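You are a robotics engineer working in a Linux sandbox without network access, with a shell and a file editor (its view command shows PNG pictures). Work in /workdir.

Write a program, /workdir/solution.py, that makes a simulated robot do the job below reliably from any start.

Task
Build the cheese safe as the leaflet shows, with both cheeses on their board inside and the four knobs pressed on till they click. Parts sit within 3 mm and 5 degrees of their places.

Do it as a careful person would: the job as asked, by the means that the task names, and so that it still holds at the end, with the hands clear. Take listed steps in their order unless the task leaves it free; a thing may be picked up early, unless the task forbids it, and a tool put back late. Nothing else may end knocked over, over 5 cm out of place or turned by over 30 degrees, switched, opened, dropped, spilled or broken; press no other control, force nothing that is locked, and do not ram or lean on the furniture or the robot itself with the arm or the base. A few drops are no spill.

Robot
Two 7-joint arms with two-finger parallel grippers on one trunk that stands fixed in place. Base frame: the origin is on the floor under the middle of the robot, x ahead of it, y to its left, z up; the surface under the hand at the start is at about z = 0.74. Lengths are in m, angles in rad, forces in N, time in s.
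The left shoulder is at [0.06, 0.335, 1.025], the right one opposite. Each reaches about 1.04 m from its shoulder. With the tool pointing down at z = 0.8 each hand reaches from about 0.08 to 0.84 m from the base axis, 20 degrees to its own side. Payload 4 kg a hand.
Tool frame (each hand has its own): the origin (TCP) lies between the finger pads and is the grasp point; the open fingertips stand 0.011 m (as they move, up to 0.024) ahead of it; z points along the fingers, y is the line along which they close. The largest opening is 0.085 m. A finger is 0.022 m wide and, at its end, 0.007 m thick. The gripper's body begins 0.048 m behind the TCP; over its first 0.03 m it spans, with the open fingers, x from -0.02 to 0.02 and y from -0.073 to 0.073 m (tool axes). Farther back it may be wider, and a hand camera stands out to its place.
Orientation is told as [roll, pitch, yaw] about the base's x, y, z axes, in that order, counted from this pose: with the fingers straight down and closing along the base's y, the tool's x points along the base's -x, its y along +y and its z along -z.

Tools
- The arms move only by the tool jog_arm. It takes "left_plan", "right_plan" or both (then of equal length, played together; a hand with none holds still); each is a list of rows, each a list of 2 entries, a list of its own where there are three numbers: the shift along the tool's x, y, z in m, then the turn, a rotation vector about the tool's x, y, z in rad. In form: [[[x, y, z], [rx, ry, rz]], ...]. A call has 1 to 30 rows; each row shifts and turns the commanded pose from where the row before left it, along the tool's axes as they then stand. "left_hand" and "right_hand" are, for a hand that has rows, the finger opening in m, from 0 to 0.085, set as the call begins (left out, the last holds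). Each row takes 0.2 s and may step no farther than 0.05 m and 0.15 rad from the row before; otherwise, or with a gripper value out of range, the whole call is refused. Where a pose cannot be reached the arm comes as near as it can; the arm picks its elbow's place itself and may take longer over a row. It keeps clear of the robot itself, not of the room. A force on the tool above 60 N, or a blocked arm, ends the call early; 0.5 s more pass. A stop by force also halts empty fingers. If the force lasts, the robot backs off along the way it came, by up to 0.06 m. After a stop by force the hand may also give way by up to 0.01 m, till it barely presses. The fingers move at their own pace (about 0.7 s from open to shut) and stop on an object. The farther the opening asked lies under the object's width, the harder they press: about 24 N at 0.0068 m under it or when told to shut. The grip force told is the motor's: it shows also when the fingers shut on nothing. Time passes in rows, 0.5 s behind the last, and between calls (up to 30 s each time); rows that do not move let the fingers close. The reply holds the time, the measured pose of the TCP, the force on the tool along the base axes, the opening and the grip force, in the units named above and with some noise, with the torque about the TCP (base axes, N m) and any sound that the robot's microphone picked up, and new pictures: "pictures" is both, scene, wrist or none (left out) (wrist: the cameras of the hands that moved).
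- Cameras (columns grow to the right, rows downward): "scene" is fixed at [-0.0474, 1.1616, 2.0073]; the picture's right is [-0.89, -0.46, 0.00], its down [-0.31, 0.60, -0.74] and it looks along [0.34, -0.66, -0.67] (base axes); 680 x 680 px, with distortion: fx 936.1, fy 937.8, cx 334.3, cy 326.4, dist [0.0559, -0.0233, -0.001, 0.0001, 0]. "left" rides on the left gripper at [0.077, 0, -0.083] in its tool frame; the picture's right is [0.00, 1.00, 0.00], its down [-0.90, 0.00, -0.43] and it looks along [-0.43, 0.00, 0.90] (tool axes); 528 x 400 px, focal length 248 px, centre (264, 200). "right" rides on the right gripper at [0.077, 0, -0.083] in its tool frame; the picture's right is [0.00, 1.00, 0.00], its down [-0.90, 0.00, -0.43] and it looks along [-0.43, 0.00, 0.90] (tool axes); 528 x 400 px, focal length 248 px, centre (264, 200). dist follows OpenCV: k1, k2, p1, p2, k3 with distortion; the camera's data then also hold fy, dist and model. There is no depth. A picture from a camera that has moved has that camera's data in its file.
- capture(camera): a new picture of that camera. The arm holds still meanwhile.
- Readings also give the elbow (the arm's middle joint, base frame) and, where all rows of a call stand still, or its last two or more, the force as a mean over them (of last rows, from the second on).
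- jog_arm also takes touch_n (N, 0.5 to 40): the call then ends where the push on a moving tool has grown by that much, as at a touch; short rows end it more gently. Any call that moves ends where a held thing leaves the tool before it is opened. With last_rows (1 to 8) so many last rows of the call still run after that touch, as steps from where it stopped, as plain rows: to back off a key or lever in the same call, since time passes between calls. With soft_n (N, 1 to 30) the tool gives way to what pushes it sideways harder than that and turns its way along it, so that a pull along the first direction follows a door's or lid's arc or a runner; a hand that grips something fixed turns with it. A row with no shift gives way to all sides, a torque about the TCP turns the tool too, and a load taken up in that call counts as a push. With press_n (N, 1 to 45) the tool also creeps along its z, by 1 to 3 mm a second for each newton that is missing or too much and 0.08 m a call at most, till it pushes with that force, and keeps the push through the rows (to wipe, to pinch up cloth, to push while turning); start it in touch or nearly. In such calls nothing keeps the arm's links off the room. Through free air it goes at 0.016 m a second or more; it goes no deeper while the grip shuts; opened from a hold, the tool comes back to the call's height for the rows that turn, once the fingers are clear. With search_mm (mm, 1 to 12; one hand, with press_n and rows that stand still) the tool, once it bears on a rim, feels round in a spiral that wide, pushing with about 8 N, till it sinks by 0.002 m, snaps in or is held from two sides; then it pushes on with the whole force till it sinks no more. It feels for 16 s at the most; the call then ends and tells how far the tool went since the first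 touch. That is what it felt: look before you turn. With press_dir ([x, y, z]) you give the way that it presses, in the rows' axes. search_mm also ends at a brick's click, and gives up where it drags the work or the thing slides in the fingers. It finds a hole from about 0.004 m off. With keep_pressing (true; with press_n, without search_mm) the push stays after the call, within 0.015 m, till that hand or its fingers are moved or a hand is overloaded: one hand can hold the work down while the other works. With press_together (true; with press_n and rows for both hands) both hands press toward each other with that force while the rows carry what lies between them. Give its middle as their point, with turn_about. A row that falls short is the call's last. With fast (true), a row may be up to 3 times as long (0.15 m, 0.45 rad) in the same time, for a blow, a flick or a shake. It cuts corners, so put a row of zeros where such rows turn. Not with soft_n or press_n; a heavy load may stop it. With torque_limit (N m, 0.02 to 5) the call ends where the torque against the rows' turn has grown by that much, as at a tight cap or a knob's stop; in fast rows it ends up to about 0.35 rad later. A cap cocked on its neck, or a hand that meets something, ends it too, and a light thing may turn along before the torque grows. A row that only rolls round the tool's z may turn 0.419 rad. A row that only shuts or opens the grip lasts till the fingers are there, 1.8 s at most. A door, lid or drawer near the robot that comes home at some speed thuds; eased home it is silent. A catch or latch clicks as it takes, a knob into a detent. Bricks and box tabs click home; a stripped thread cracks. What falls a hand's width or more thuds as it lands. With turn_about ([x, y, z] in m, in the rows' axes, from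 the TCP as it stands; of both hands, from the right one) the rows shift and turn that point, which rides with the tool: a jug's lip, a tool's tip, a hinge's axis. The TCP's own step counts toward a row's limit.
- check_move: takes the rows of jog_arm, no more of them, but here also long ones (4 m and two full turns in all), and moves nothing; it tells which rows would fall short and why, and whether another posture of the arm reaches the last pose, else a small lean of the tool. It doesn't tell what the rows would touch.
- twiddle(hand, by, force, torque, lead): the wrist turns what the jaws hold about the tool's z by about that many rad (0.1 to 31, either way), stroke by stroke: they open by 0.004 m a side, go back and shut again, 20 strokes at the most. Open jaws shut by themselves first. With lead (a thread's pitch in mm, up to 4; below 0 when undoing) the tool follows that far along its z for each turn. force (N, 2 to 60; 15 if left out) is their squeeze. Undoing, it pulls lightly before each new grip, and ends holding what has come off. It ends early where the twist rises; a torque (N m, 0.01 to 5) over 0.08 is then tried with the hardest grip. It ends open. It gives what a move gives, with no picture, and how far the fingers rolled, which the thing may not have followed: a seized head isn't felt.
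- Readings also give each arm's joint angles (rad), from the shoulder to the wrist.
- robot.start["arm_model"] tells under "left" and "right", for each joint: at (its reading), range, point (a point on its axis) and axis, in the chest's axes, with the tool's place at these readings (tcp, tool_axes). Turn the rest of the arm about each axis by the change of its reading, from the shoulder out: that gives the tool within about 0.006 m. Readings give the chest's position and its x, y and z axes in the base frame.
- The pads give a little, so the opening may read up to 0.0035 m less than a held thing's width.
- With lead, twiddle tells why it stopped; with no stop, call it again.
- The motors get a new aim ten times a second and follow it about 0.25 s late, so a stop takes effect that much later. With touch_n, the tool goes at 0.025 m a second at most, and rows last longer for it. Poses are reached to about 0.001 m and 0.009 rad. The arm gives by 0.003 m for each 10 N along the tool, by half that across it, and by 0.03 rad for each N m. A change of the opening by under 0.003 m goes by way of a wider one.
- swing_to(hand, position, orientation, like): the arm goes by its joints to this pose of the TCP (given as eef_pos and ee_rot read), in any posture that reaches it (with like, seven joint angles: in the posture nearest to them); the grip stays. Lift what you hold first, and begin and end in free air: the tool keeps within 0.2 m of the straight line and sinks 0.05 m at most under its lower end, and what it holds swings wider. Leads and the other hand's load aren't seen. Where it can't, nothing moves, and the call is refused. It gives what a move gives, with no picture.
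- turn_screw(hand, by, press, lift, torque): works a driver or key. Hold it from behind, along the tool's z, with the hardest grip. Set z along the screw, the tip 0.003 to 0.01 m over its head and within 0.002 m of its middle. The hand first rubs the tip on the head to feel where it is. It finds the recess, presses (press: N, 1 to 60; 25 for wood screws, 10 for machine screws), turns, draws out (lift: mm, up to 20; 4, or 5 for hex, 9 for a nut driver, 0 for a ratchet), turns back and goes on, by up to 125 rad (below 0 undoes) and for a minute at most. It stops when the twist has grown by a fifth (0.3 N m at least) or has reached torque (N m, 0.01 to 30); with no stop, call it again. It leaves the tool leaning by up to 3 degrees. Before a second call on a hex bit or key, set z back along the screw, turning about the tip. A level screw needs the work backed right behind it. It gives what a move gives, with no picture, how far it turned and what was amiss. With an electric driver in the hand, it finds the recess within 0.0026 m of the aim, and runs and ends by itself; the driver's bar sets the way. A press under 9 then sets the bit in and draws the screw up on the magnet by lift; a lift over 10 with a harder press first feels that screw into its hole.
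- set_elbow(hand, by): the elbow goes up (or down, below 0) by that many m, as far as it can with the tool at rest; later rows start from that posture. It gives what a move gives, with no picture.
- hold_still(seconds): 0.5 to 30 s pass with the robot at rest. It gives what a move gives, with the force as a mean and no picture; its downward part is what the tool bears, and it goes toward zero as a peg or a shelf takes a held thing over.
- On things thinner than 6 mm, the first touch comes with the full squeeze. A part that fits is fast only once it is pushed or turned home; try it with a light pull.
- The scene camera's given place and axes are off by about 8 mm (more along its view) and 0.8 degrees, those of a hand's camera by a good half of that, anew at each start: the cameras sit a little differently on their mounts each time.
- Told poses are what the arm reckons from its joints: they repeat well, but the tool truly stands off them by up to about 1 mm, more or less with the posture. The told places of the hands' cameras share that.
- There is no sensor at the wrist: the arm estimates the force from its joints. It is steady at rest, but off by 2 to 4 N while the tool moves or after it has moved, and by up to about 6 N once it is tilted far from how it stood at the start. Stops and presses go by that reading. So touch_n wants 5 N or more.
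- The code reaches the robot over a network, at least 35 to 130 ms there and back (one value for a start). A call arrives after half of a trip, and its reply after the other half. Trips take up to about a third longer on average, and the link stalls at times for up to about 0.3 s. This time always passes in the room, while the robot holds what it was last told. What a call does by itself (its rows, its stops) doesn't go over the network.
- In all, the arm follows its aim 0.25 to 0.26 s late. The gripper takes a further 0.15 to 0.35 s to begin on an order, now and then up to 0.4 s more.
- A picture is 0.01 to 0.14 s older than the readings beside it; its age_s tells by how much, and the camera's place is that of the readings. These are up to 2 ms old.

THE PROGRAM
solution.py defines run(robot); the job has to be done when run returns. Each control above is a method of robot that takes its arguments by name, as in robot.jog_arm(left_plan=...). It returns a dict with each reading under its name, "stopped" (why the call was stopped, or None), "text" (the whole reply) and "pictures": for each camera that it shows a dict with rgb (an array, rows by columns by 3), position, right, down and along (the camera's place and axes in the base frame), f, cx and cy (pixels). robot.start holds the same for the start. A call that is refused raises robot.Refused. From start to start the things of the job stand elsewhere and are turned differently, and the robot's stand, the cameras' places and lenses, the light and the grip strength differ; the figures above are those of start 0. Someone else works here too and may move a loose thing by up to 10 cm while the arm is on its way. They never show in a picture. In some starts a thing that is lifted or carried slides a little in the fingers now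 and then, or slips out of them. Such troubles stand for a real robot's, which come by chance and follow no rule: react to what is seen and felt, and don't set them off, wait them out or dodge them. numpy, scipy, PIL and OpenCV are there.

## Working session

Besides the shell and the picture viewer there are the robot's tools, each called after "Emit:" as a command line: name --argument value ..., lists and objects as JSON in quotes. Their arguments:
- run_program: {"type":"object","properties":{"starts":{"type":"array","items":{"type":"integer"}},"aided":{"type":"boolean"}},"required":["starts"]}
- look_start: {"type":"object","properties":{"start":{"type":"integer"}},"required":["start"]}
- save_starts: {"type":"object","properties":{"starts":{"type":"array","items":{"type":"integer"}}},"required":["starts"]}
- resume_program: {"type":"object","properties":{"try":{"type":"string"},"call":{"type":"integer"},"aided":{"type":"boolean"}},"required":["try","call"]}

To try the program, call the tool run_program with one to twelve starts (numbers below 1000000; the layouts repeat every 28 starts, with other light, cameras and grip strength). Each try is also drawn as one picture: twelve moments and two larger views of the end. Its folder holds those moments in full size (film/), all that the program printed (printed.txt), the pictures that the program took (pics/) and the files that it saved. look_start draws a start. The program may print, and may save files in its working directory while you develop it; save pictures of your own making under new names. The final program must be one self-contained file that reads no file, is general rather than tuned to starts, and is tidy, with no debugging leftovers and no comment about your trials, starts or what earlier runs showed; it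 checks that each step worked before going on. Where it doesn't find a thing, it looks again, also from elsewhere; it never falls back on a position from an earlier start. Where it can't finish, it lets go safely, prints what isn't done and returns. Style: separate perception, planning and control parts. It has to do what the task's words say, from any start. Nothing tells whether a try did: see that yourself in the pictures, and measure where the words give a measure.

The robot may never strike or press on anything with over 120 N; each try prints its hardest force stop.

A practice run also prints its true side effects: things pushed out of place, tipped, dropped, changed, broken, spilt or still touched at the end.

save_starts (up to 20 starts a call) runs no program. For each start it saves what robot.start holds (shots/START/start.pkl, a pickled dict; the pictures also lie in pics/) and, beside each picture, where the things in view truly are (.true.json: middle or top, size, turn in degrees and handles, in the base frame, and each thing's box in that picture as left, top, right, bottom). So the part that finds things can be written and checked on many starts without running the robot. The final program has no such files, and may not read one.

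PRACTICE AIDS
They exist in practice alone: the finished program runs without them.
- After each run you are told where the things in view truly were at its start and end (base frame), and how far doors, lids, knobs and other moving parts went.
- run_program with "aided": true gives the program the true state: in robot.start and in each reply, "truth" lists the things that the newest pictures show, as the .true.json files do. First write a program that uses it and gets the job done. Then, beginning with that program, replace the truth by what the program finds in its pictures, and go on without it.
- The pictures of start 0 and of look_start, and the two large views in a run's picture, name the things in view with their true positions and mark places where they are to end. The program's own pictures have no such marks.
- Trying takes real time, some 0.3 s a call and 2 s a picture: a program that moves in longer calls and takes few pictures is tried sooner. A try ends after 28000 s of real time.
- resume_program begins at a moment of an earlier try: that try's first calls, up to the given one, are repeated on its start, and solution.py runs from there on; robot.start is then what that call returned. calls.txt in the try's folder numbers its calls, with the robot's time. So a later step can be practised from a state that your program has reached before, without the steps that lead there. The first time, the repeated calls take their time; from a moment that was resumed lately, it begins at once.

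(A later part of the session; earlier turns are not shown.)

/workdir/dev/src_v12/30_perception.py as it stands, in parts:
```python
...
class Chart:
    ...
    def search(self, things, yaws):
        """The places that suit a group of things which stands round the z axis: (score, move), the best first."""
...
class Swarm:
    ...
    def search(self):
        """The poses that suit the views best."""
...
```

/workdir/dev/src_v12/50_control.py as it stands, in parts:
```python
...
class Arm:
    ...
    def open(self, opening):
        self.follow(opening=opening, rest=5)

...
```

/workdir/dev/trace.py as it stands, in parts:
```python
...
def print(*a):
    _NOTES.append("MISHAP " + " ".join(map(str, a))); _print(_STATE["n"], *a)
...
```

View /workdir/runs/040_start269/film.png

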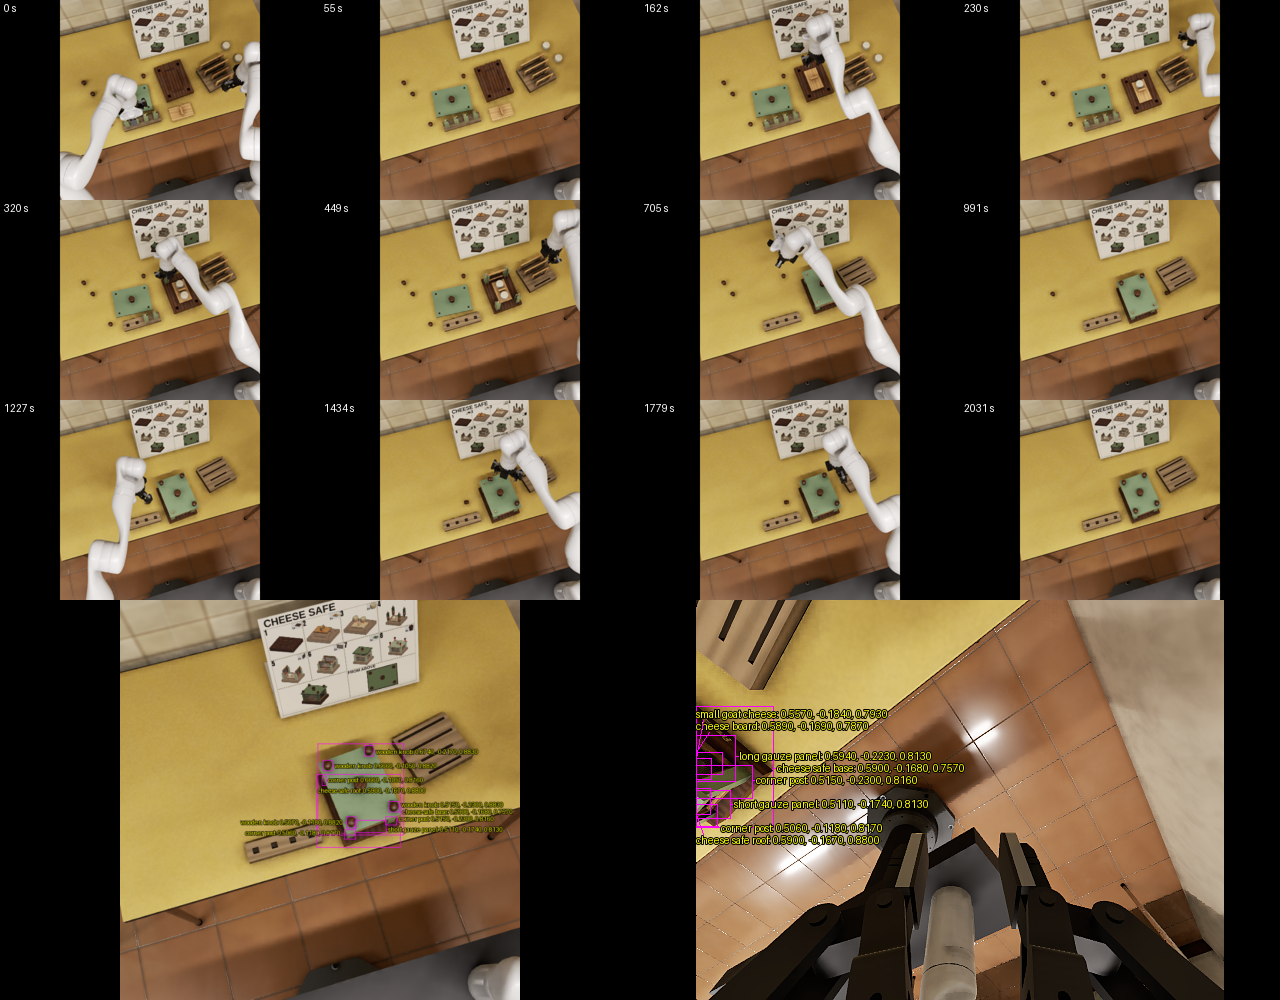

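```bash
cd /workdir; ls runs/040_start269/pics/*.png | xargs -n1 basename | tr '\n' ' ' | cut -c1-4000; cat dev/g4.py
```

```text
000_left.png 000_right.png 000_scene.png 005_left.png 008_left.png 011_left.png 014_left.png 018_right.png 021_right.png 024_right.png 027_right.png 030_right.png 033_right.png 037_right.png 038_right.png 039_right.png 044_right.png 049_right.png 052_right.png 054_right.png 056_right.png 059_right.png 062_right.png 064_right.png 068_right.png 069_right.png 071_right.png 074_right.png 076_right.png 079_right.png 082_right.png 084_right.png 085_right.png 088_right.png 091_right.png 093_right.png 098_right.png 099_right.png 100_right.png 104_right.png 107_right.png 109_right.png 114_right.png 115_right.png 116_right.png 121_right.png 123_right.png 125_right.png 129_right.png 130_right.png 131_right.png 134_right.png 137_right.png 139_right.png 142_right.png 143_right.png 144_right.png 148_right.png 150_right.png 152_right.png 157_right.png 159_left.png 160_right.png 161_left.png 162_right.png 163_left.png 165_right.png 166_left.png 170_right.png 171_left.png 177_right.png 179_right.png 183_right.png 186_left.png 187_right.png 188_left.png 189_right.png 190_left.png 191_right.png 192_left.png 195_right.png 196_left.png 202_right.png 204_right.png 207_right.png 210_left.png 211_right.png 212_left.png 213_right.png 214_left.png 215_right.png 216_left.png 219_right.png 220_left.png 224_right.png 226_right.png 229_right.png 231_left.png 232_right.png 233_left.png 235_right.png 236_left.png 237_right.png 238_left.png 241_right.png 242_left.png 245_right.png 247_right.png 250_right.png 253_right.png 254_right.png 255_right.png 260_right.png 263_right.png 265_right.png 269_right.png 270_right.png 271_right.png 276_right.png 279_right.png 281_right.png 284_right.png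 285_right.png 286_right.png 289_right.png 294_left.png 296_left.png 300_left.png 301_left.png 302_left.png 311_left.png 315_right.png 319_right.png 321_right.png 326_right.png 328_right.png 332_right.png 334_right.png 339_right.png 341_right.png 343_right.png 345_right.png 348_right.png 353_right.png 355_right.png 357_right.png 360_right.png 364_left.png 366_left.png 370_left.png 371_left.png 372_left.png 377_left.png 382_right.png 384_right.png 389_right.png 393_right.png 395_right.png 400_right.png 402_right.png 404_right.png 408_right.png 409_right.png 410_right.png 415_right.png 419_right.png 421_right.png 425_left.png 427_left.png 432_right.png 434_right.png 437_right.png 438_right.png 439_right.png 444_right.png 448_right.png 450_right.png 455_left.png 457_left.png 461_right.png 463_right.png 466_right.png 469_right.png 473_right.png 475_right.png 477_right.png 480_right.png 482_right.png 485_right.png 488_right.png 491_right.png 493_right.png 495_right.png 499_right.png 500_right.png 501_right.png 505_right.png 509_left.png 512_left.png 516_left.png 519_left.png 523_left.png 525_left.png 528_left.png 529_left.png 530_left.png 534_left.png 538_right.png 540_right.png 543_right.png 544_right.png 545_right.png 548_right.png 552_right.png 554_right.png 559_left.png 561_left.png 564_left.png 566_left.png 568_left.png 570_left.png 573_right.png 575_right.png 578_right.png 580_right.png 582_right.png 584_right.png 587_right.png 588_right.png 589_right.png 592_right.png 596_left.png 598_left.png 601_left.png 604_left.png 608_left.png 610_left.png 614_left.png 615_left.png 616_left.png 620_left.png 625_left.png 627_left.png 630_left.png 631_left.png 632_left.png 636_left.png 
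import cv2,sys,numpy as np,glob
run=sys.argv[1];ims=[]
for n in sys.argv[2:]:
    f=glob.glob(f'/workdir/runs/{run}/pics/{int(n):03d}_*.png')[0]
    im=cv2.resize((255*(cv2.imread(f)/255)**.7).astype(np.uint8),(396,300),interpolation=cv2.INTER_AREA);cv2.putText(im,f.split('/')[-1][:-4],(5,20),0,.6,(0,0,255),2);ims.append(im)
ims+=[ims[0]*0]*(-len(ims)%4)
cv2.imwrite('a.png',np.vstack([np.hstack(ims[i:i+4]) for i in range(0,len(ims),4)]))
```

```bash
cd /workdir/dev; python g4.py 040_start269 68 69 71 84 85 88 99 104 115 121 130 134 143 148 160 170
```

```text
(no output)
```

View /workdir/dev/a.png

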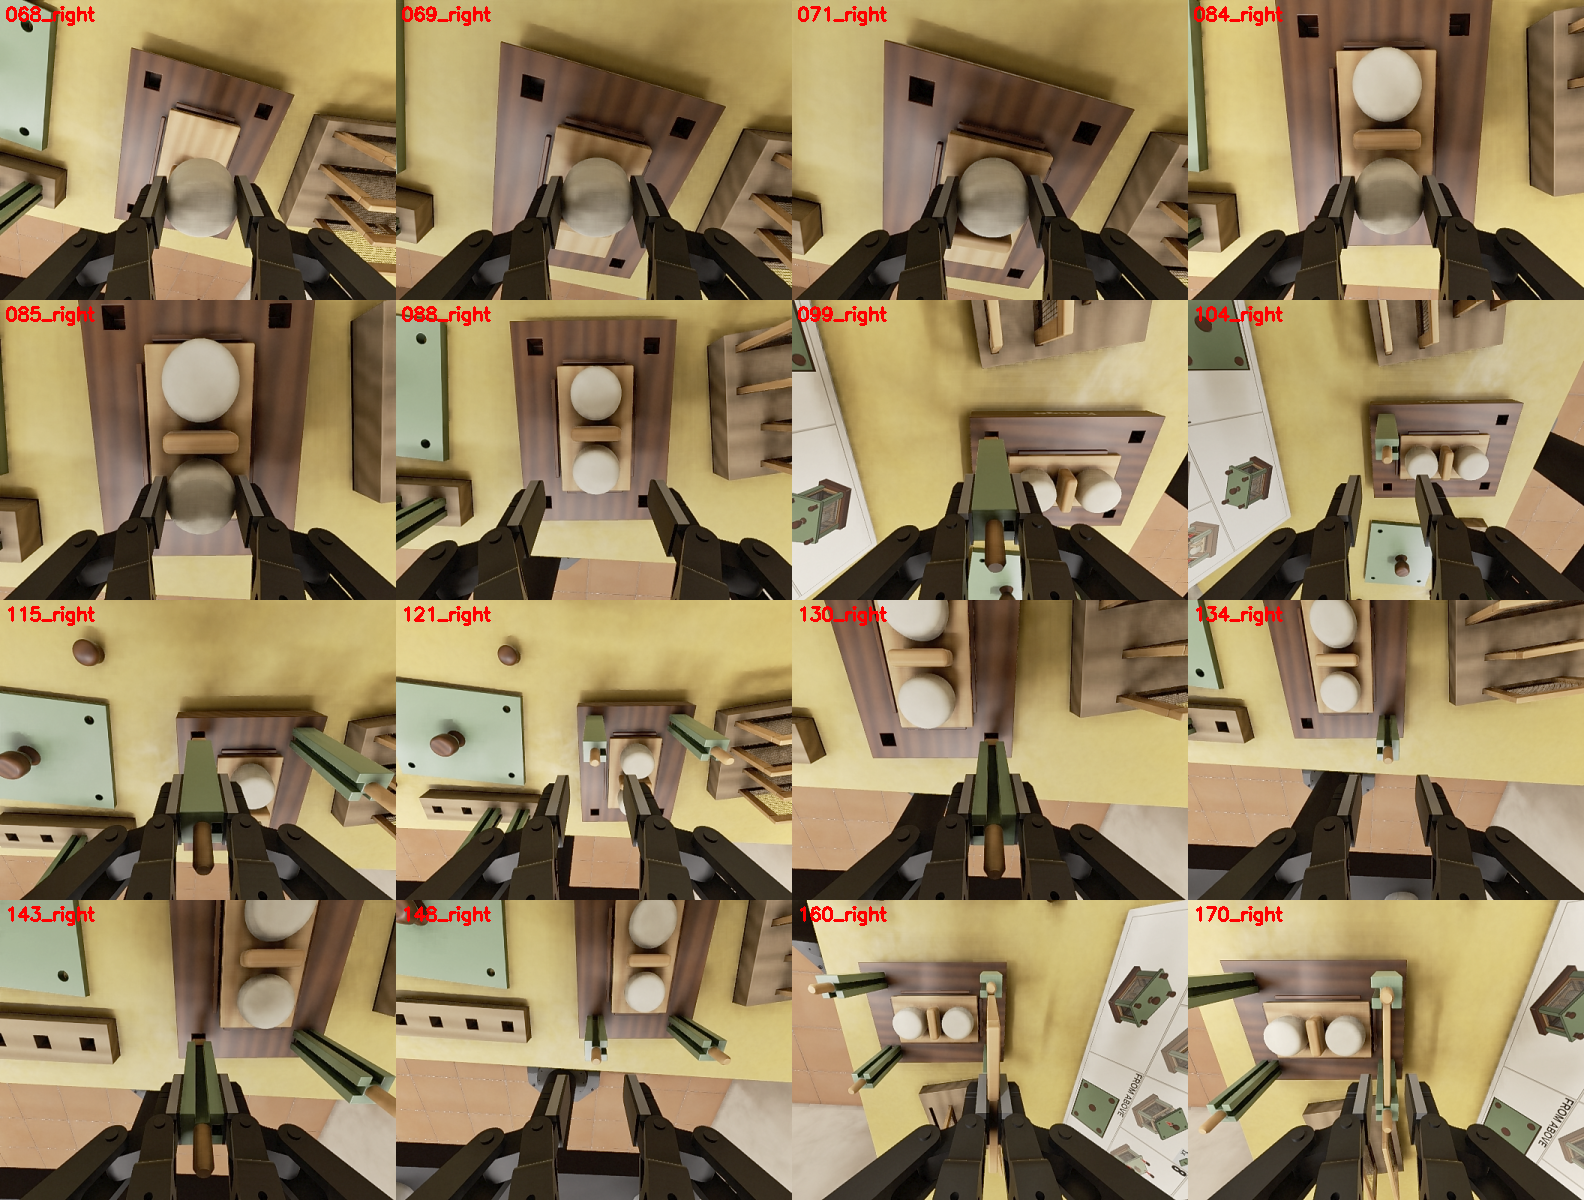

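```bash
cd /workdir/dev; python g4.py 040_start269 195 211 219 232 237 241 253 302 311 315 319 321 326 328 332 334
```

```text
(no output)
```

View /workdir/dev/a.png

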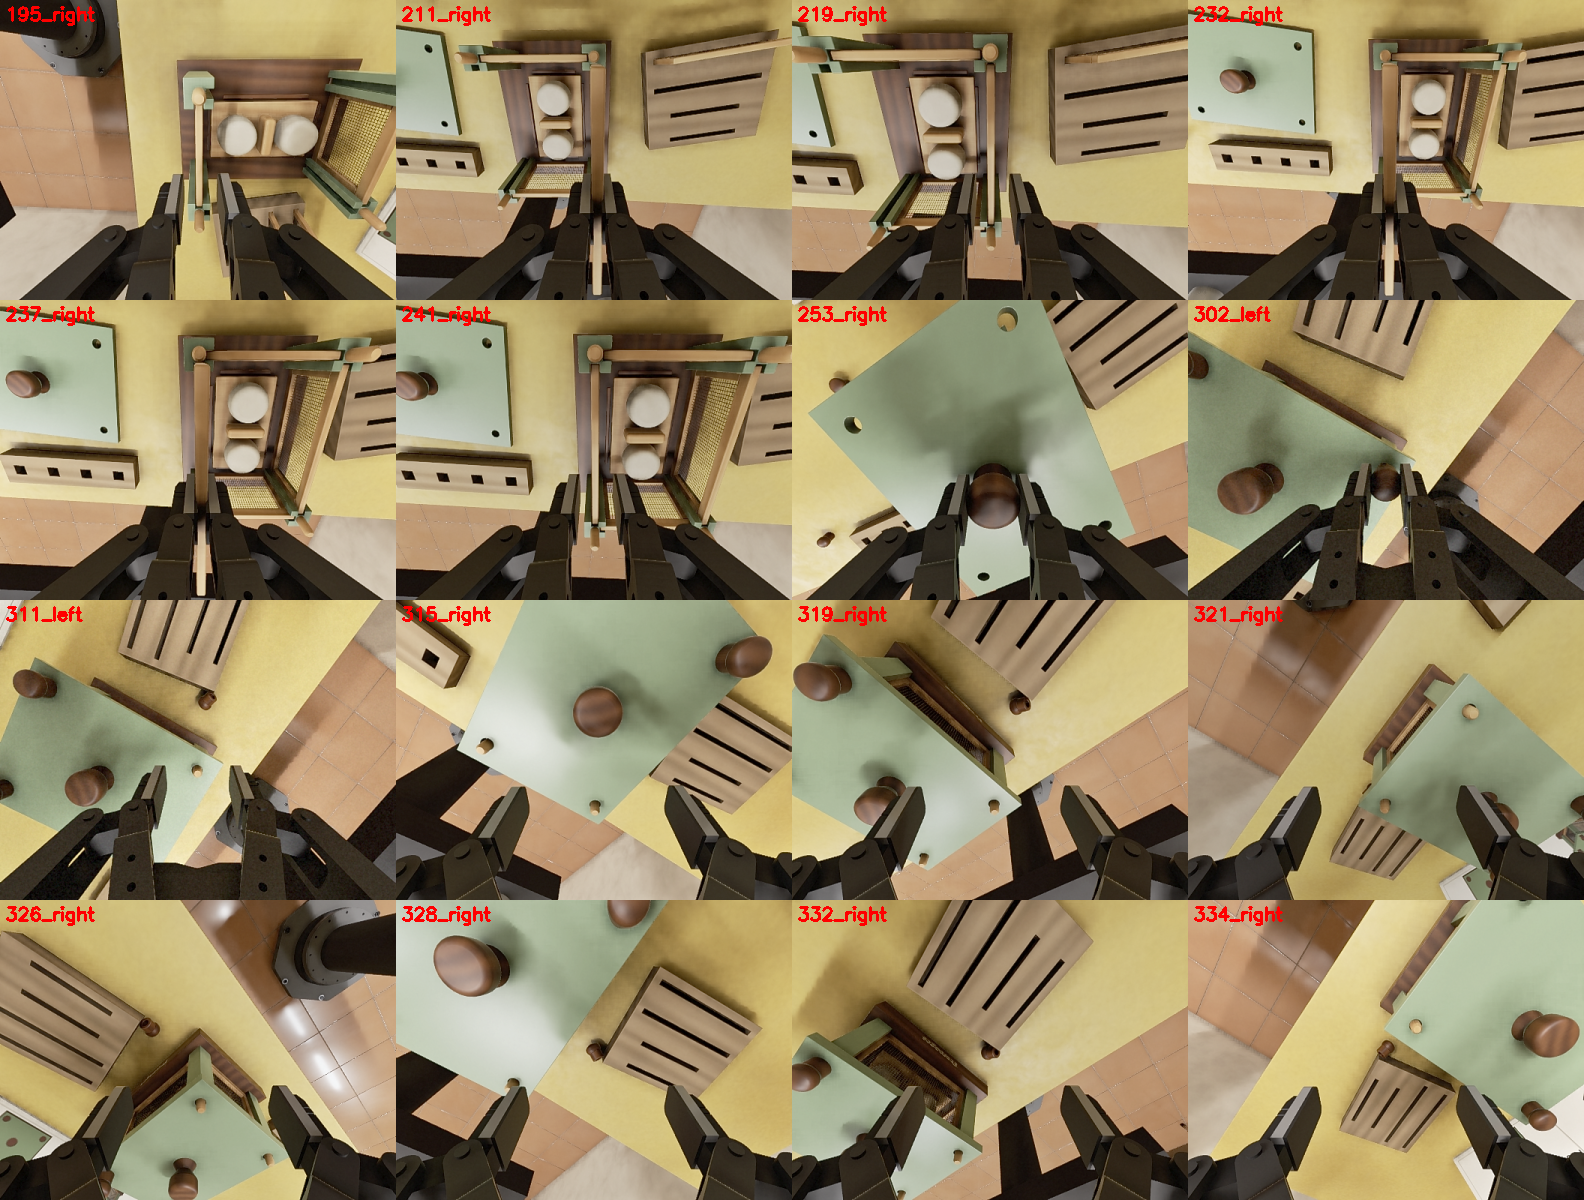

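```bash
cd /workdir/dev; python g4.py 040_start269 339 341 343 345 348 353 355 357 360 364 366 370 371 372 377 382
```

```text
(no output)
```

View /workdir/dev/a.png

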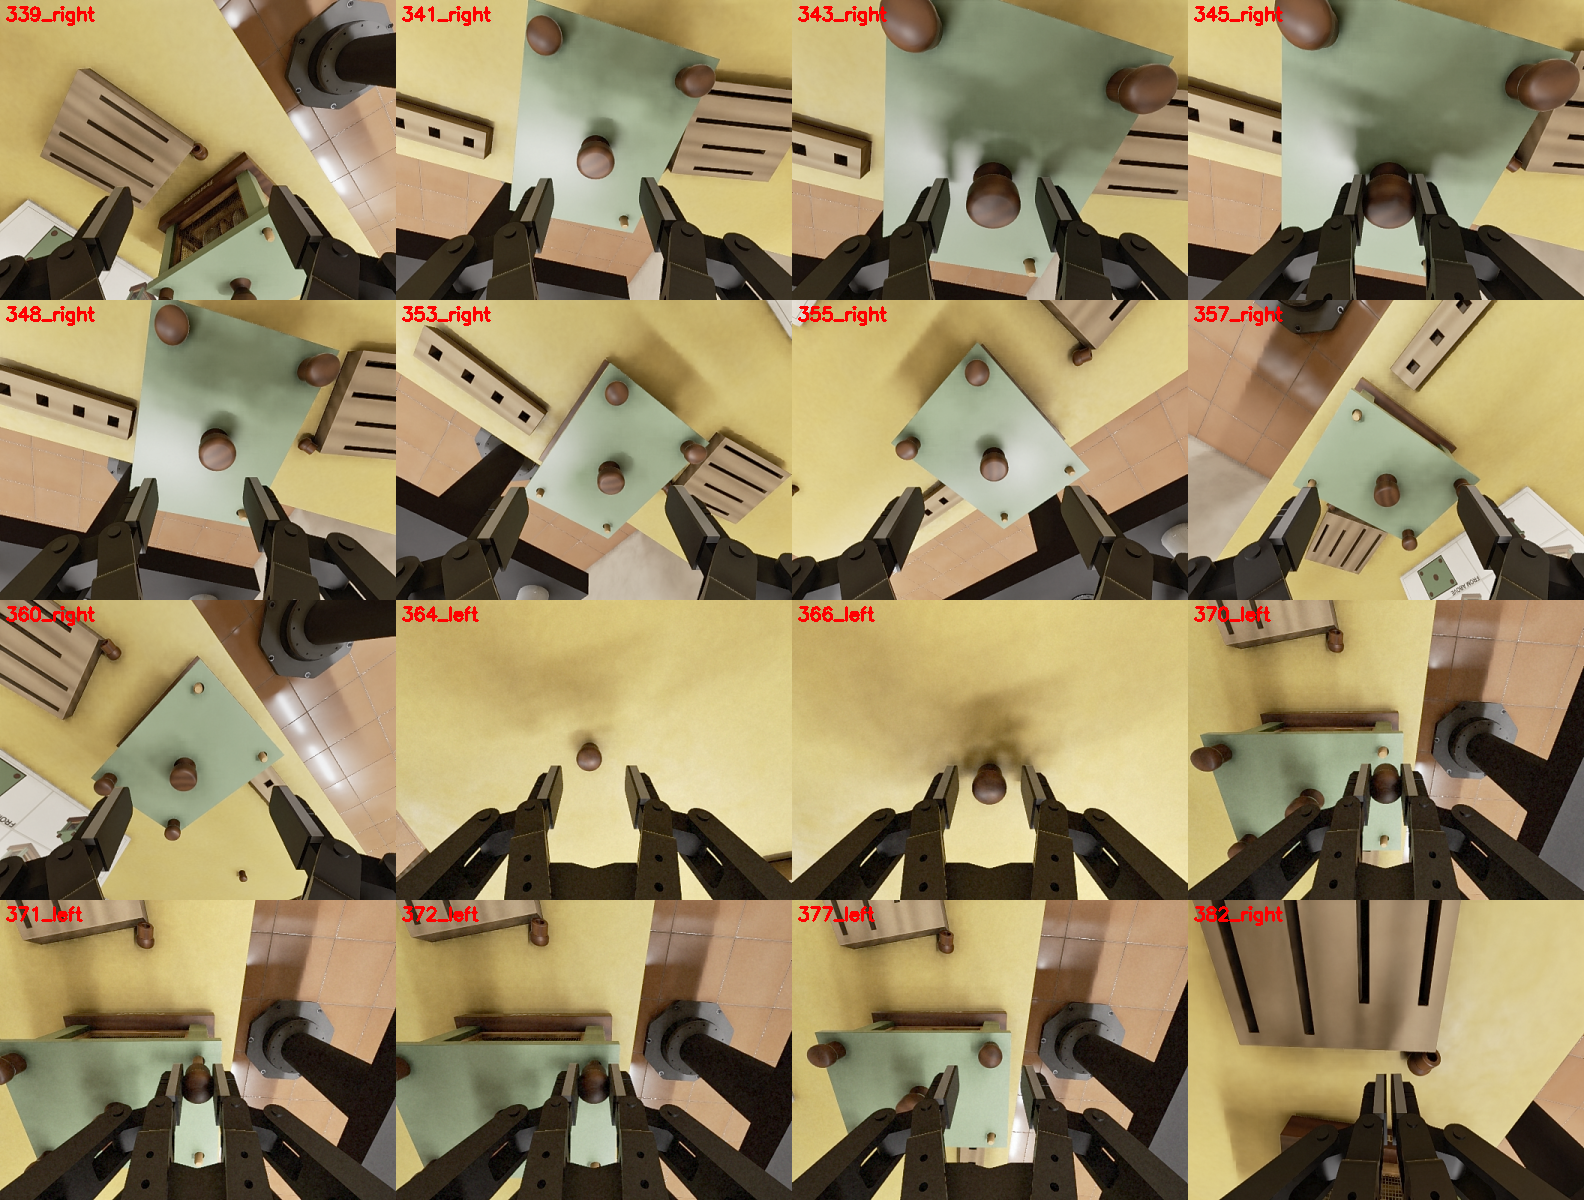

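```bash
cd /workdir/dev; cat kn.py; ls ../runs | sed 's/_start.*//' | sort | uniq -c | tail -15; for r in 032 034 035 036 037 038 039; do ls ../runs/${r}_*/log.pkl 2>/dev/null | wc -l; done
```

```text
import sys,glob,re
rows=[]
for d in sorted(sum((glob.glob(f'/workdir/runs/{r}_*') for r in sys.argv[1:]),[])):
    try: L=open(d+'/notes.txt').read().split('\nPLAN ')[1:]
    except: continue
    for b in L:
        if not b.startswith('knob') or '\nVIA' in b[:200]: continue
        head=b.split('\n')[0].split()
        holds=re.findall(r'HOLD d\[(.*?)\] r\[(.*?)\]',b)
        ins=re.findall(r'INSERT knob off \[(.*?)\]',b)
        mis=re.findall(r'MISHAP (.{25})',b)
        pushes=[(int(m.group(1)),'snap' in m.group(2)) for m in re.finditer(r'uch_n=(7|10|14) (.*)',b.split('HOLD')[3] if len(holds)>=3 else '')]
        h=holds[min(2,len(holds)-1)] if holds else ('','')
        rows.append((int(head[3]),f"{d[-3:]} {head[1][0]} p{head[3]:>3} hold {' '.join(h[0].split()):16} r {' '.join(h[1].split()):16} off {' '.join(ins[0].split()) if ins else '':16} {''.join('S' if s else '.' for _,s in pushes[:3])} {mis[:2] or ''}"))
for _,r in sorted(rows): print(r)
     12 026
      4 027
      3 028
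     12 029
      6 030
      1 031
     12 032
     12 033
     12 034
     12 035
     10 036
     12 037
     10 038
     12 039
     12 040
12
12
0
10
0
10
11
```

```bash
cd /workdir/dev; sed -n 1,260p src/45_planner.py
```

```text
@dataclass(eq=False)
class Grip:
    """Where the point between the pads sits in a thing's frame, and how wide the thing is there.

    A pinch takes a panel's rail from the flat side, with one fingertip down on the gauze; outward is
    the way along the tool's y to the other finger. For other grips it is zero.
    """
    pads: np.ndarray
    width: float
    opening: float
    cost: float = 0.0
    outward: int = 0

    @cached_property
    def tool(self):
        return self.pads @ inverse(pads_in_tool(self.width))

    @cached_property
    def onset(self):
        """Where the tool is brought with open fingers; for a pinch just off the panel, with the outer finger ahead."""
        if not self.outward:
            return self.tool
        roll = self.outward * 7 * DEG * self.tool[:3, 0]
        return turned(self.tool @ pose(-6 * MM * Z), roll, apply(self.pads, 4 * MM * Z))


def pads_in_tool(width):
    return pose((fingertip(width) - 10 * MM) * Z)


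def along_pads(change):
    """The part of a change, told in the tool's axes, that shut fingers leave free."""
    return pose(change[:3, 3] * (X + Z), turn(turn_vector(change[:3, :3]) * Y))


@dataclass(eq=False)
class Handling:
    """How a kind of part is gripped and how deep it goes into its seat; the measures are in mm."""
    name: str
    heights: tuple
    widths: tuple
    spare: float
    depth: float
    steepest: float = 60
    lean: float = 0

    def spread(self, heights, pitches, back=0.0):
        """Grips at headings all round a part; the later heights and the pitches that hide its foot cost more."""
        grips = []
        for (index, width), pitch, height in itertools.product(enumerate(self.widths), pitches, heights):
            pads = hand_pose(height * MM * Z, 2 * np.pi * index / len(self.widths), pitch * DEG) @ pose(-back * MM * Z)
            cost = max(pitch - self.steepest, 0) / 20 + 0.2 * heights.index(height) + back / 20
            grips.append(Grip(pads, width * MM, (width + self.spare) * MM, cost))
        return grips

    def crosswise(self, *heights):
        """Grips from the side, as for a part that lies flat."""
        plain, pitches = replace(self, steepest=180, spare=10), np.r_[-130:-45:10, 50:135:10]
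        return [grip for back in (0, 3, 10) for grip in plain.spread(heights, pitches, back)]

    @cached_property
    def grips(self):
        """The grips by which the part goes into its seat."""
        return self.spread(self.heights, range(-40, 61, 5))

    @cached_property
    def rescues(self):
        """The grips by which it is taken up after a fall; on posts and panels they leave the top to the other hand."""
        shape = PARTS[self.name]
        if shape is POST:
            return self.crosswise(42, 32)
        if "panel" not in self.name:
            return replace(self, spare=13).spread(self.heights, np.r_[-40:66:5, 70:175:10], 4.5) + self.grips
        length, inset, grips = shape.size[0], (RAIL - 1) / 2 * MM, []
        rails = [(np.array([x, 0, inset]), -Z) for x in np.array([0, -0.18, 0.18, -0.32, 0.32]) * length]
        rails += [(np.array([side * (length / 2 - inset), 0, 25 * MM]), side * X) for side in (-1, 1)]
        for index, (point, out) in enumerate(rails):
            for face, way in itertools.product((Y, -Y), (1, -1)):
                across = np.c_[np.cross(way * out, face), way * out, face]
                pads = pose(point - 9 * MM * face, across)
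                grips.append(Grip(pads, RAIL * MM, 18 * MM, 0.8 + 0.08 * min(index, 5), way))
            for way, pitch, deep in itertools.product((1, -1), (-25, 0, 25), (7, 1)):
                edgeways = np.c_[np.cross(way * Y, -out), way * Y, -out] @ turn(pitch * DEG * Y)
                grips.append(Grip(pose(point - deep * MM * out, edgeways), 6 * MM, 22 * MM, 0.2 * (deep == 1)))
        return grips

    @cached_property
    def relays(self):
        """The grips by which it is moved to a better place on the table."""
        return self.crosswise(60, 45, 75, 28, 94) if self.name == "post" else self.rescues


HANDLING = {handling.name: handling for handling in (
    Handling("board", heights=(22, 26), widths=(44, 14) * 2, spare=24, depth=5),
    Handling("cheese", heights=(13.5, 17), widths=(44.5,) * 24, spare=22, depth=0),
    Handling("post", heights=(78, 88), widths=(22,) * 4, spare=14, depth=TENON, steepest=15),
    Handling("short panel", heights=(68, 80), widths=(6, 6), spare=16, depth=90, steepest=5, lean=13 * DEG),
    Handling("long panel", heights=(68, 80), widths=(6, 6), spare=16, depth=90, steepest=5, lean=13 * DEG),
    Handling("roof", heights=(25, 32), widths=(32,) * 24, spare=24, depth=21),
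    Handling("knob", heights=(14, 18), widths=(23,) * 24, spare=22, depth=12))}


@dataclass(eq=False)
class Seat:
    """A place for a part: its pose on the carrier (or on the table), and the seats whose parts guide it there."""
    name: str
    carrier: Thing
    offset: np.ndarray
    guides: tuple = ()
    part: Thing = None
    done: bool = False
    clicked: bool = False
    tries: int = 0

    @property
    def drawn(self):
        """The pose for the part, as the leaflet draws it."""
        return self.carrier.pose @ self.offset if self.carrier else self.offset

    @property
    def goal(self):
        """The pose for the part, after where its guides really stand."""
        goal, guides = self.drawn, [guide for guide in self.guides if guide.part]
        if not guides:
            return goal
        tops = [guide.part.shape.size[2] * Z for guide in guides]
        meant = np.array([apply(guide.drawn, top) @ (1, 1j, 0) for guide, top in zip(guides, tops)])
        found = np.array([apply(guide.part.pose, top) @ (1, 1j, 0) for guide, top in zip(guides, tops)])
        yaw = np.angle(np.vdot(meant - meant.mean(), found - found.mean()))
        shift = found.mean() - meant.mean()
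        return shifted(turned(goal, yaw * Z, goal[:3, 3]), (shift.real, shift.imag, 0))

    @property
    def spins(self):
        """The turns about the upright with which the part may sit here."""
        ways = PARTS[self.name].symmetry if self.carrier else 0
        ways = 4 if self.carrier and self.carrier.shape is POST_RACK else ways
        return np.linspace(0, 2 * np.pi, ways or 24, endpoint=False)

    def spun(self, spin):
        goal = self.goal
        return turned(goal, spin * Z, apply(goal, PARTS[self.name].centre))

    @property
    def depth(self):
        """How far the part goes in."""
        if not self.carrier:
            return 0
        return (HANDLING[self.name].depth if self.carrier.shape is BASE else TENON) * MM

    @property
    def hover(self):
        """How far above its goal the part is clear of all that it has to pass."""
        return self.depth + (29 if self.guides and "panel" in self.name else 15) * MM

    def holds(self, part, distance=2.5 * MM, angle=4 * DEG):
        """Whether a part is in this place."""
        error, shape = inverse(self.goal) @ part.pose, part.shape
        twisted = abs(wrapped(shape.symmetry * yaw_of(error))) / max(shape.symmetry, 1)
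        off = np.linalg.norm(apply(error, shape.centre) - shape.centre)
        return off < distance and max(tilt_of(error), twisted) < angle

    def taken_by(self, part):
        """Whether a part stands about here, however it is turned."""
        return self.holds(part, 15 * MM, np.inf) and tilt_of(part.pose) < 30 * DEG


def leaflet_seats(base):
    """The seats in the order of the leaflet's steps; within a step, the farthest comes first."""
    def seat(name, x, y, z, yaw=0.0, guides=()):
        return Seat(name, base, upright(x * MM, y * MM, z * MM, yaw), tuple(guides))

    def panel(name, index):
        ends = posts[index - 1], posts[index]
        return seat(name, *(CORNERS[index - 1] + CORNERS[index]) / 2, BASE_TOP, (index + 1) * np.pi / 2, ends)

    eaves = BASE_TOP - TENON + POST_TOP
    board = [seat("board", 0, 0, BASE_TOP)]
    cheeses = [seat("cheese", x, 0, BASE_TOP + 8, guides=board) for x in (-34, 34)]
    posts = [seat("post", *at, BASE_TOP - TENON, index * np.pi / 2) for index, at in enumerate(CORNERS)]
    knobs = [seat("knob", *at, eaves + PLATE, guides=[post]) for at, post in zip(CORNERS, posts)]
    steps = [board, cheeses, posts, [panel("short panel", 0), panel("short panel", 2)],
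             [panel("long panel", 1), panel("long panel", 3)], [seat("roof", 0, 0, eaves, guides=posts)], knobs]
    return [seat for step in steps for seat in sorted(step, key=lambda seat: -seat.drawn[0, 3])]


@dataclass
class Pick:
    """Which arm takes which thing by which grip."""
    cost: float
    arm: "Arm"
    thing: Thing
    grip: Grip


@dataclass
class Transfer(Pick):
    """A pick and the seat that it leads to; with a giver, the other arm hands the thing over at the meeting pose."""
    seat: Seat
    spin: float
    giver: Pick = None
    meeting: np.ndarray = None


class Load(NamedTuple):
    """A thing in the hand, its pose in the tool frame, the grip that was meant, and its pose before it was taken."""
    thing: Thing
    hold: np.ndarray
    grip: Grip
    origin: np.ndarray

    @property
    def actual(self):
        """The grip as it is after the thing has slid along the pads or swung about them."""
        error = inverse(self.grip.pads) @ inverse(self.hold) @ pads_in_tool(self.grip.width)
        return replace(self.grip, pads=self.grip.pads @ along_pads(error), outward=0)


class Relief:
    """How high the table and the things on it stand, on a grid; the things are widened by a margin."""

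    CELL = 5 * MM
    CORNER = np.array([-0.5, -1.5])

    def __init__(self, floor, points, margin):
        heights = np.full((400, 600), floor)
        np.maximum.at(heights, self.cells(points), points[:, 2])
        reach = 2 * round(margin / self.CELL) + 1
        self.heights = cv2.dilate(heights, cv2.getStructuringElement(cv2.MORPH_ELLIPSE, (reach, reach)))

    def cells(self, points):
        return tuple(np.clip(((points[:, :2] - self.CORNER) / self.CELL).astype(int), 0, (399, 599)).T)

    def depth(self, points):
        """How far the points have to rise to be above it all."""
        return np.max(self.heights[self.cells(points)] - points[:, 2])


class Paths:
    """Finds ways for the hands among the things on the bench."""

    CLEAR = 20 * MM
    SAG = 20 * MM

    def __init__(self, bench):
        self.bench = bench

    def points(self, *without):
        return np.vstack([thing.skin for thing in self.bench.things if thing not in without])

    def relief(self, *without):
        return Relief(self.bench.height, self.points(*without), self.CLEAR)

    def route(self, linkage, angles, start, end, opening, load=None):
        """A path that crosses just over all things on the way, and one that comes down from there to the end; or None.

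        A load is kept low, so that it doesn't fall far, but with room under it to slide in the fingers.
        """
```

```bash
cd /workdir/dev; python kn.py 032 034 036 038 039 > /tmp/kn.txt; wc -l /tmp/kn.txt; python - <<'E'
import re,collections
c=collections.defaultdict(lambda:[0,0])
for l in open('/tmp/kn.txt'):
    p=int(re.search(r' p *(-?\d+) hold',l).group(1))
    ok='S' in l.split('off')[1][17:22]
    c[p][0]+=1;c[p][1]+=(not ok)
print({k:tuple(v) for k,v in sorted(c.items())})
E
grep -v ' S $' /tmp/kn.txt | cut -c1-170
```

```text
200 /tmp/kn.txt
{-10: (1, 1), -5: (2, 0), 0: (75, 4), 5: (29, 2), 10: (29, 0), 15: (25, 2), 20: (17, 2), 25: (9, 3), 30: (5, 1), 35: (8, 1)}
179 r p-10 hold 0.3 -0.1 0.3     r -2. -4. 0.       off                  .. ["the knob doesn't go in; t", "the knob isn't to be made"]
169 r p  0 hold                  r                  off                   ["the knob isn't where it w"]
198 r p  0 hold                  r                  off                   ["the knob isn't where it w"]
201 l p  0 hold                  r                  off                   ['the knob fell out of the ']
252 l p  0 hold                  r                  off                   ["the knob isn't where it w"]
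172 l p  5 hold                  r                  off                   ['the knob fell out of the ']
246 r p  5 hold                  r                  off                   ['the knob fell out of the ', 'stopping: the knob is now']
176 r p 15 hold                  r                  off                   ['the knob fell out of the ']
199 l p 15 hold                  r                  off                   ['the knob fell out of the ']
204 r p 20 hold                  r                  off                   ["the knob isn't where it w"]
216 l p 20 hold -1.2 -1. 0.2     r 134. 1. 0.       off 0.2 -1.5 1.5     .S 
239 l p 20 hold                  r                  off                   ["the knob isn't where it w"]
216 l p 25 hold                  r                  off                   ["the knob isn't where it w"]
216 l p 25 hold -2.1 -1.3 0.6    r -86. -13. -0.    off 0.2 -1.7 -0.2    .. ["the knob doesn't go in; t", "the knob didn't click; lo"]
250 l p 25 hold                  r                  off                   ["the knob isn't where it w"]
220 l p 30 hold -2.4 -1. 0.7     r 1. 9. 0.         off -0.5 -0.3 0.9    .. ["the knob doesn't go in; t", "the knob doesn't go in; t"]
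176 l p 35 hold -0.9 -0.8 -0.2   r -1. -1. 0.       off -0.6 -0.5 0.5    S.. 
176 l p 35 hold -1.4 -0.9 -0.5   r -4. 4. 0.        off 1.9 -2.2 2.2     .. ["the knob didn't click; lo"]
```

```bash
cd /workdir/dev; sed -n 260,480p src/45_planner.py
```

```text
        """
        relief, body, lowest = self.relief(load and load.thing), hand_points(opening), 0
        if not load:
            lowest = max(start[2, 3], end[2, 3], self.points(*self.bench.named("leaflet"))[:, 2].max() + 0.05)

        def height(tool):
            eased = linkage.eased(tool)
            sunk = relief.depth(apply(eased @ load.hold, load.thing.shape.skin)) + self.SAG if load else -np.inf
            return max(tool[2, 3] + max(relief.depth(apply(eased, body)), sunk) + self.CLEAR, lowest)

        least = yaw_of(end @ inverse(start))
        for spin in (least, least - np.copysign(2 * np.pi, least)):
            unspun = turned(end, -spin * Z, end[:3, 3])
            length, angle = gap(start, unspun)
            count = int(max(length / (0.019 if load else 0.04), (abs(spin) + angle) / 0.13)) + 1
            across = [between(start, unspun, share) for share in np.linspace(0, 1, count + 1)]
            across = [turned(tool, spin * Z * index / count, tool[:3, 3]) for index, tool in enumerate(across)]
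            heights = ndimage.maximum_filter1d([height(tool) for tool in across], 3)
            heights[[0, -1]] = np.maximum(heights[[0, -1]], (start[2, 3], end[2, 3]))
            heights = np.max(heights - 0.025 * np.abs(np.subtract.outer(*[np.arange(count + 1)] * 2)), axis=1)
            across = [shifted(tool, (z - tool[2, 3]) * Z) for tool, z in zip(across, heights)]
            legs = [start, *across], [across[-1], end]
            over, down = ([linkage.eased(tool) for tool in stepped(leg, 0.04, 0.14)] for leg in legs)
            if linkage.follows(over + down, angles):
                return over, down
        return None

    def gateway(self, linkage, end, height, opening, load=None):
        """A pose at a height that the arm can swing to, and the route from there to the end; or None."""
        above = shifted(end, max(height - end[2, 3], 0) * Z)
        plumb = hand_pose(above[:3, 3], yaw_of(end))
        for share, back in itertools.product((0, 0.3, 0.6, 1), (0, 0.1)):
            gate = linkage.eased(shifted(between(above, plumb, share), -back * X))
            if (angles := linkage.posture(gate)) is not None:
                if route := self.route(linkage, angles, gate, end, opening, load):
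                    return gate, route
        return None

    def nooks(self):
        """The points beside and in the big things at which a small one is hidden from afar."""
        base, = self.bench.named("base")
        sides = np.array([X, -X, Y, -Y]) * (BASE.size / 2 + 20 * MM)
        middles = [thing.centre for thing in self.bench.named("panel rack", "post rack", "base")]
        return [*apply(base.pose, sides), *middles]

    def lookouts(self, arms, thing, spot):
        """Poses from which a hand camera shows a thing at a spot from several sides, each with its arm."""
        relief, height, found = self.relief(), self.bench.height + 0.18 + 0.35 * thing.shape.size.max(), []
        for heading in np.array([40, -40, 130, -130]) * DEG:
            tool = hand_pose((*spot[:2], height), heading) @ pose(0.05 * X)
            arm = min(arms, key=lambda arm: np.linalg.norm(arm.linkage.stretch(tool)))
            tool = shifted(tool, max(relief.depth(apply(arm.linkage.eased(tool), hand_points(0.085))) + 0.05, 0) * Z)
            if arm.linkage.posture(arm.linkage.eased(tool)) is not None:
                found.append((arm, arm.linkage.eased(tool)))
        return sorted(found, key=lambda lookout: lookout[0].outward)

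    def watchposts(self, watcher, worker, point):
        """Poses from which one arm's camera shows the flat side of what the other holds at a point, the best first."""
        relief, bones, posts = self.relief(), worker.linkage.bones(worker.angles), []
        for heading, pitch, distance in itertools.product(range(-165, 181, 15), (55, 40), (0.22, 0.28)):
            tool = hand_pose(point, heading * DEG, pitch * DEG) @ pose(-distance * Z)
            facing = abs(tool[:3, 2] @ worker.tool[:3, 1])
            if facing > 0.3 and relief.depth(apply(tool, hand_points(0.085))) < -0.07:
                if (angles := watcher.linkage.posture(tool)) is not None:
                    way = np.linspace(watcher.angles, angles, 9)
                    apart = min(cdist(watcher.linkage.bones(step), bones).min() for step in way)
                    posts += [(facing + 4 * min(apart, 0.26) - 4 * distance, tool)] * int(apart > 0.19)
        return [tool for _, tool in sorted(posts, key=lambda post: -post[0])]


class Planner(Paths):
    """Chooses arms, grips and the places by way of which a part gets to its seat."""

    DRAW = 25 * MM
    REACH_IN = 90 * MM

    def strain(self, linkage, tools, rise, lean=0.0):
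        """How awkward each of some poses is, coming straight down by rise; endless where it is out of reach."""
        stretch = linkage.stretch(tools)
        length = np.linalg.norm(stretch, axis=-1)
        over = np.maximum(length, np.linalg.norm(stretch + rise * Z, axis=-1)) - linkage.REACH
        wrist = wrapped(np.arctan2(tools[..., 1, 0], tools[..., 0, 0]) - linkage.bearing(tools))
        tilt = np.arccos(np.clip(-tools[..., 2, 2], -1, 1))
        cost = tilt ** 2 + 0.01 * wrist ** 2 + 3 * np.maximum(over + 0.015, 0) + 15 * np.maximum(over, 0)
        cramped = (length < 0.33) | (np.linalg.norm((stretch + linkage.shoulder)[..., :2], axis=-1) < 0.29)
        possible = (over <= lean * linkage.WRIST) & (tilt < 66 * DEG) & (np.abs(tools[..., 2, 1]) < 0.8) & ~cramped
        return np.where(possible, cost + 2 * tools[..., 2, 1] ** 2, np.inf)

    def taking(self, arm, thing, grips):
        """The strain of taking a thing by each of some grips."""
        tools = thing.pose @ np.array([grip.tool for grip in grips])
        return self.strain(arm.linkage, tools, self.DRAW, HANDLING[thing.name].lean) + [grip.cost for grip in grips]

    def setting(self, arm, seat, grips, hover):
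        """The strain of filling a seat, for each of its spins and each of some grips; endless while a guide is out."""
        places = np.array([seat.spun(spin) for spin in seat.spins])
        strain = self.strain(arm.linkage, places[:, None] @ np.array([grip.tool for grip in grips]), hover)
        return np.where(all(guide.part for guide in seat.guides), strain, np.inf)

    def crowding(self, arm, thing, place, grip, rise, holder):
        """A cost for how near the hand comes to things on its way down to a grip; endless where it can't go."""
        linkage, tool, boxes = arm.linkage, place @ grip.onset, hand_boxes(grip.opening)
        tools = [linkage.eased(shifted(tool, up * lane(tool))) for up in (0, 0.012, 0.025, 0.05, 0.08, 0.12, 0.17)]
        corners = np.vstack([box_corners(box) for box in (*boxes, *finger_boxes(grip.width)[:2])])
        if apply(tools[0], corners)[:, 2].min() < self.bench.height + MM:
            return np.inf
        close = np.vstack([apply(place, thing.shape.skin), *([holder.skin] if holder else [])])
        others, room = self.points(thing, holder), 12 * MM
        for index, frame in enumerate(map(inverse, tools)):
            room = box_distance(boxes, apply(frame, others), room)
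            if room < 2 * MM or index < 3 and box_distance(boxes, apply(frame, close), 2 * MM) < MM:
                return np.inf
        rises = 0, rise, self.bench.height + 0.25 - tool[2, 3]
        if any(linkage.posture(linkage.eased(shifted(tool, up * Z))) is None for up in rises):
            return np.inf
        return (12 * MM - room) ** 2 * 4e3 + (15 * self.hollow(others, place @ grip.pads) if grip.outward else 0)

    def hollow(self, points, pads):
        """How much air there is behind a panel where it is to be pinched, so that it would give way."""
        behind = apply(pads, 12 * MM * Z)
        return min(behind[2] - self.bench.height, np.linalg.norm(points - behind, axis=1).min())

    def transfer(self, arms, things, seat, grips, hover=None):
        """The easiest way for one arm to bring one of the things, which are alike, to a seat; or None."""
        hover, options, known, best = seat.hover if hover is None else hover, [], {}, None
        for arm, thing in itertools.product(arms, things):
            costs = self.setting(arm, seat, grips, hover) + self.taking(arm, thing, grips)
            options += [Transfer(costs[row, column], arm, thing, grips[column], seat, spin)
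                        for row, spin in enumerate(seat.spins) for column in np.flatnonzero(np.isfinite(costs[row]))]

        def crowding(option, place, rise, holder):
            key = option.arm, option.thing, tuple((place @ option.grip.tool)[:3].round(3).ravel() + 0)
            if key not in known:
                known[key] = self.crowding(option.arm, option.thing, place, option.grip, rise, holder)
            return known[key]

        for option in sorted(options, key=lambda option: option.cost):
            if best and option.cost > best.cost - 0.02:
                break
            option.cost += crowding(option, option.thing.pose, self.DRAW, option.thing.holder)
            if np.isfinite(option.cost):
                option.cost += crowding(option, seat.spun(option.spin), hover, seat.carrier)
            if option.cost < (best.cost if best else np.inf):
                best = option
        return best

    def allows(self, plan, grip):
        """Whether a transfer can be carried through with another grip."""
        seat, place = plan.seat, plan.seat.spun(plan.spin)
        strain = self.strain(plan.arm.linkage, place @ grip.tool, seat.hover)
        return np.isfinite(strain + self.crowding(plan.arm, plan.thing, place, grip, seat.hover, seat.carrier))

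    def picks(self, arm, thing, grips):
        """The easiest few ways for an arm to take a thing up."""
        costs = self.taking(arm, thing, grips)
        picks = (Pick(costs[index] + self.crowding(arm, thing, thing.pose, grips[index], self.DRAW, thing.holder),
                      arm, thing, grips[index]) for index in np.argsort(costs) if np.isfinite(costs[index]))
        return easiest(picks)

    def placings(self, arm, thing, seat, grips):
        """The easiest few ways for an arm that has a thing in its hand to put it into a seat."""
        def placing(row, column):
            spin, grip = seat.spins[row], grips[column]
            crowding = self.crowding(arm, thing, seat.spun(spin), grip, seat.hover, seat.carrier)
            return Transfer(costs[row, column] + crowding, arm, thing, grip, seat, spin)

        costs = self.setting(arm, seat, grips, seat.hover) + [grip.cost for grip in grips]
        cells = zip(*np.unravel_index(np.argsort(costs, axis=None), costs.shape))
        return easiest(placing(*cell) for cell in cells if np.isfinite(costs[cell]))

    def meeting(self, giver, taker):
        """A pose in free air, as low as may be, at which one hand can take a thing from the other; or None."""
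        left, right = (pick.grip.tool for pick in sorted((giver, taker), key=lambda pick: -pick.arm.outward))
        coming = [taker.grip.tool @ pose(-back * Z) for back in np.linspace(0, self.REACH_IN, 4)]
        if abs(left[:3, 2] @ right[:3, 2]) > 0.99:
            return None
        for tool in coming:
            fingers = apply(inverse(giver.grip.tool) @ tool, hand_points(taker.grip.opening))
            if box_distance(hand_boxes(giver.grip.opening), fingers) < 12 * MM:
                return None
        ahead, across = unit(left[:3, 2] + right[:3, 2]), unit(left[:3, 2] - right[:3, 2])
        own = pose((left[:3, 3] + right[:3, 3]) / 2, np.c_[np.cross(across, ahead), across, ahead])
        hands = [(giver.arm, giver.grip.tool), (taker.arm, coming[0]), (taker.arm, coming[-1])]
        body = np.vstack([giver.thing.shape.skin, *[apply(tool, hand_points(0.04)) for _, tool in hands]])
        relief, options = self.relief(giver.thing), []
        choices = itertools.product((0.45, 0.53, 0.61), (-0.12, 0, 0.12), (0, -0.4, 0.4), (0.2, 0.6, 1.0))
        for x, y, heading, lean in choices:
            place = hand_pose((x, y, 1), heading, lean) @ inverse(own)
            place = shifted(place, (relief.depth(apply(place, body)) + 0.05) * Z)
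            strain = sum(np.linalg.norm(arm.linkage.stretch(place @ tool)) for arm, tool in hands)
            options.append((place[2, 3] + 0.05 * abs(heading) + 0.1 * abs(strain - 1.5), place))
        for _, place in sorted(options, key=lambda option: option[0]):
            postures = [arm.linkage.posture(place @ tool) for arm, tool in hands]
            if all(angles is not None and abs(angles[5]) < 1.85 and abs(angles[6]) < 2.6 for angles in postures):
                return place
        return None

    def handover(self, arms, thing, seat):
        """The easiest way for one arm to take a thing up and for the other to bring it to a seat; or None."""
        handling, pairs = HANDLING[thing.name], []
        for giver, taker in itertools.permutations(arms):
            picks = self.picks(giver, thing, handling.rescues)
            pairs += itertools.product(picks, self.placings(taker, thing, seat, handling.grips) if picks else ())
        for pick, placing in sorted(pairs, key=lambda pair: pair[0].cost + pair[1].cost):
            if (meeting := self.meeting(pick, placing)) is not None:
                return replace(placing, cost=pick.cost + placing.cost, giver=pick, meeting=meeting)
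        return None

    def rack_seats(self, thing):
        """The free places for a part in its rack."""
        racks = {rack.name: rack for rack in self.bench.things}
        seats = [Seat(part.name, racks[part.holder.name], part.pose) for group in kit(0) for part in group[1:]]
        twins = [other for other in self.bench.besides(thing) if other.name == thing.name]
        return [seat for seat in seats if seat.name == thing.name and not any(map(seat.taken_by, twins))]

    def table_seats(self, thing, attitude):
        """Some handy places on the table with room round them, for a thing that is turned like that."""
        shape, radius = thing.shape, np.linalg.norm(thing.shape.size) / 2
        spots = np.array(list(itertools.product(np.arange(0.35, 0.85, 0.02), np.arange(-0.6, 0.6, 0.02))))
        nearest = cKDTree(self.points(thing)[:, :2]).query(spots)[0]
        room = np.minimum(nearest, list(map(self.bench.margin, spots))) - radius
```

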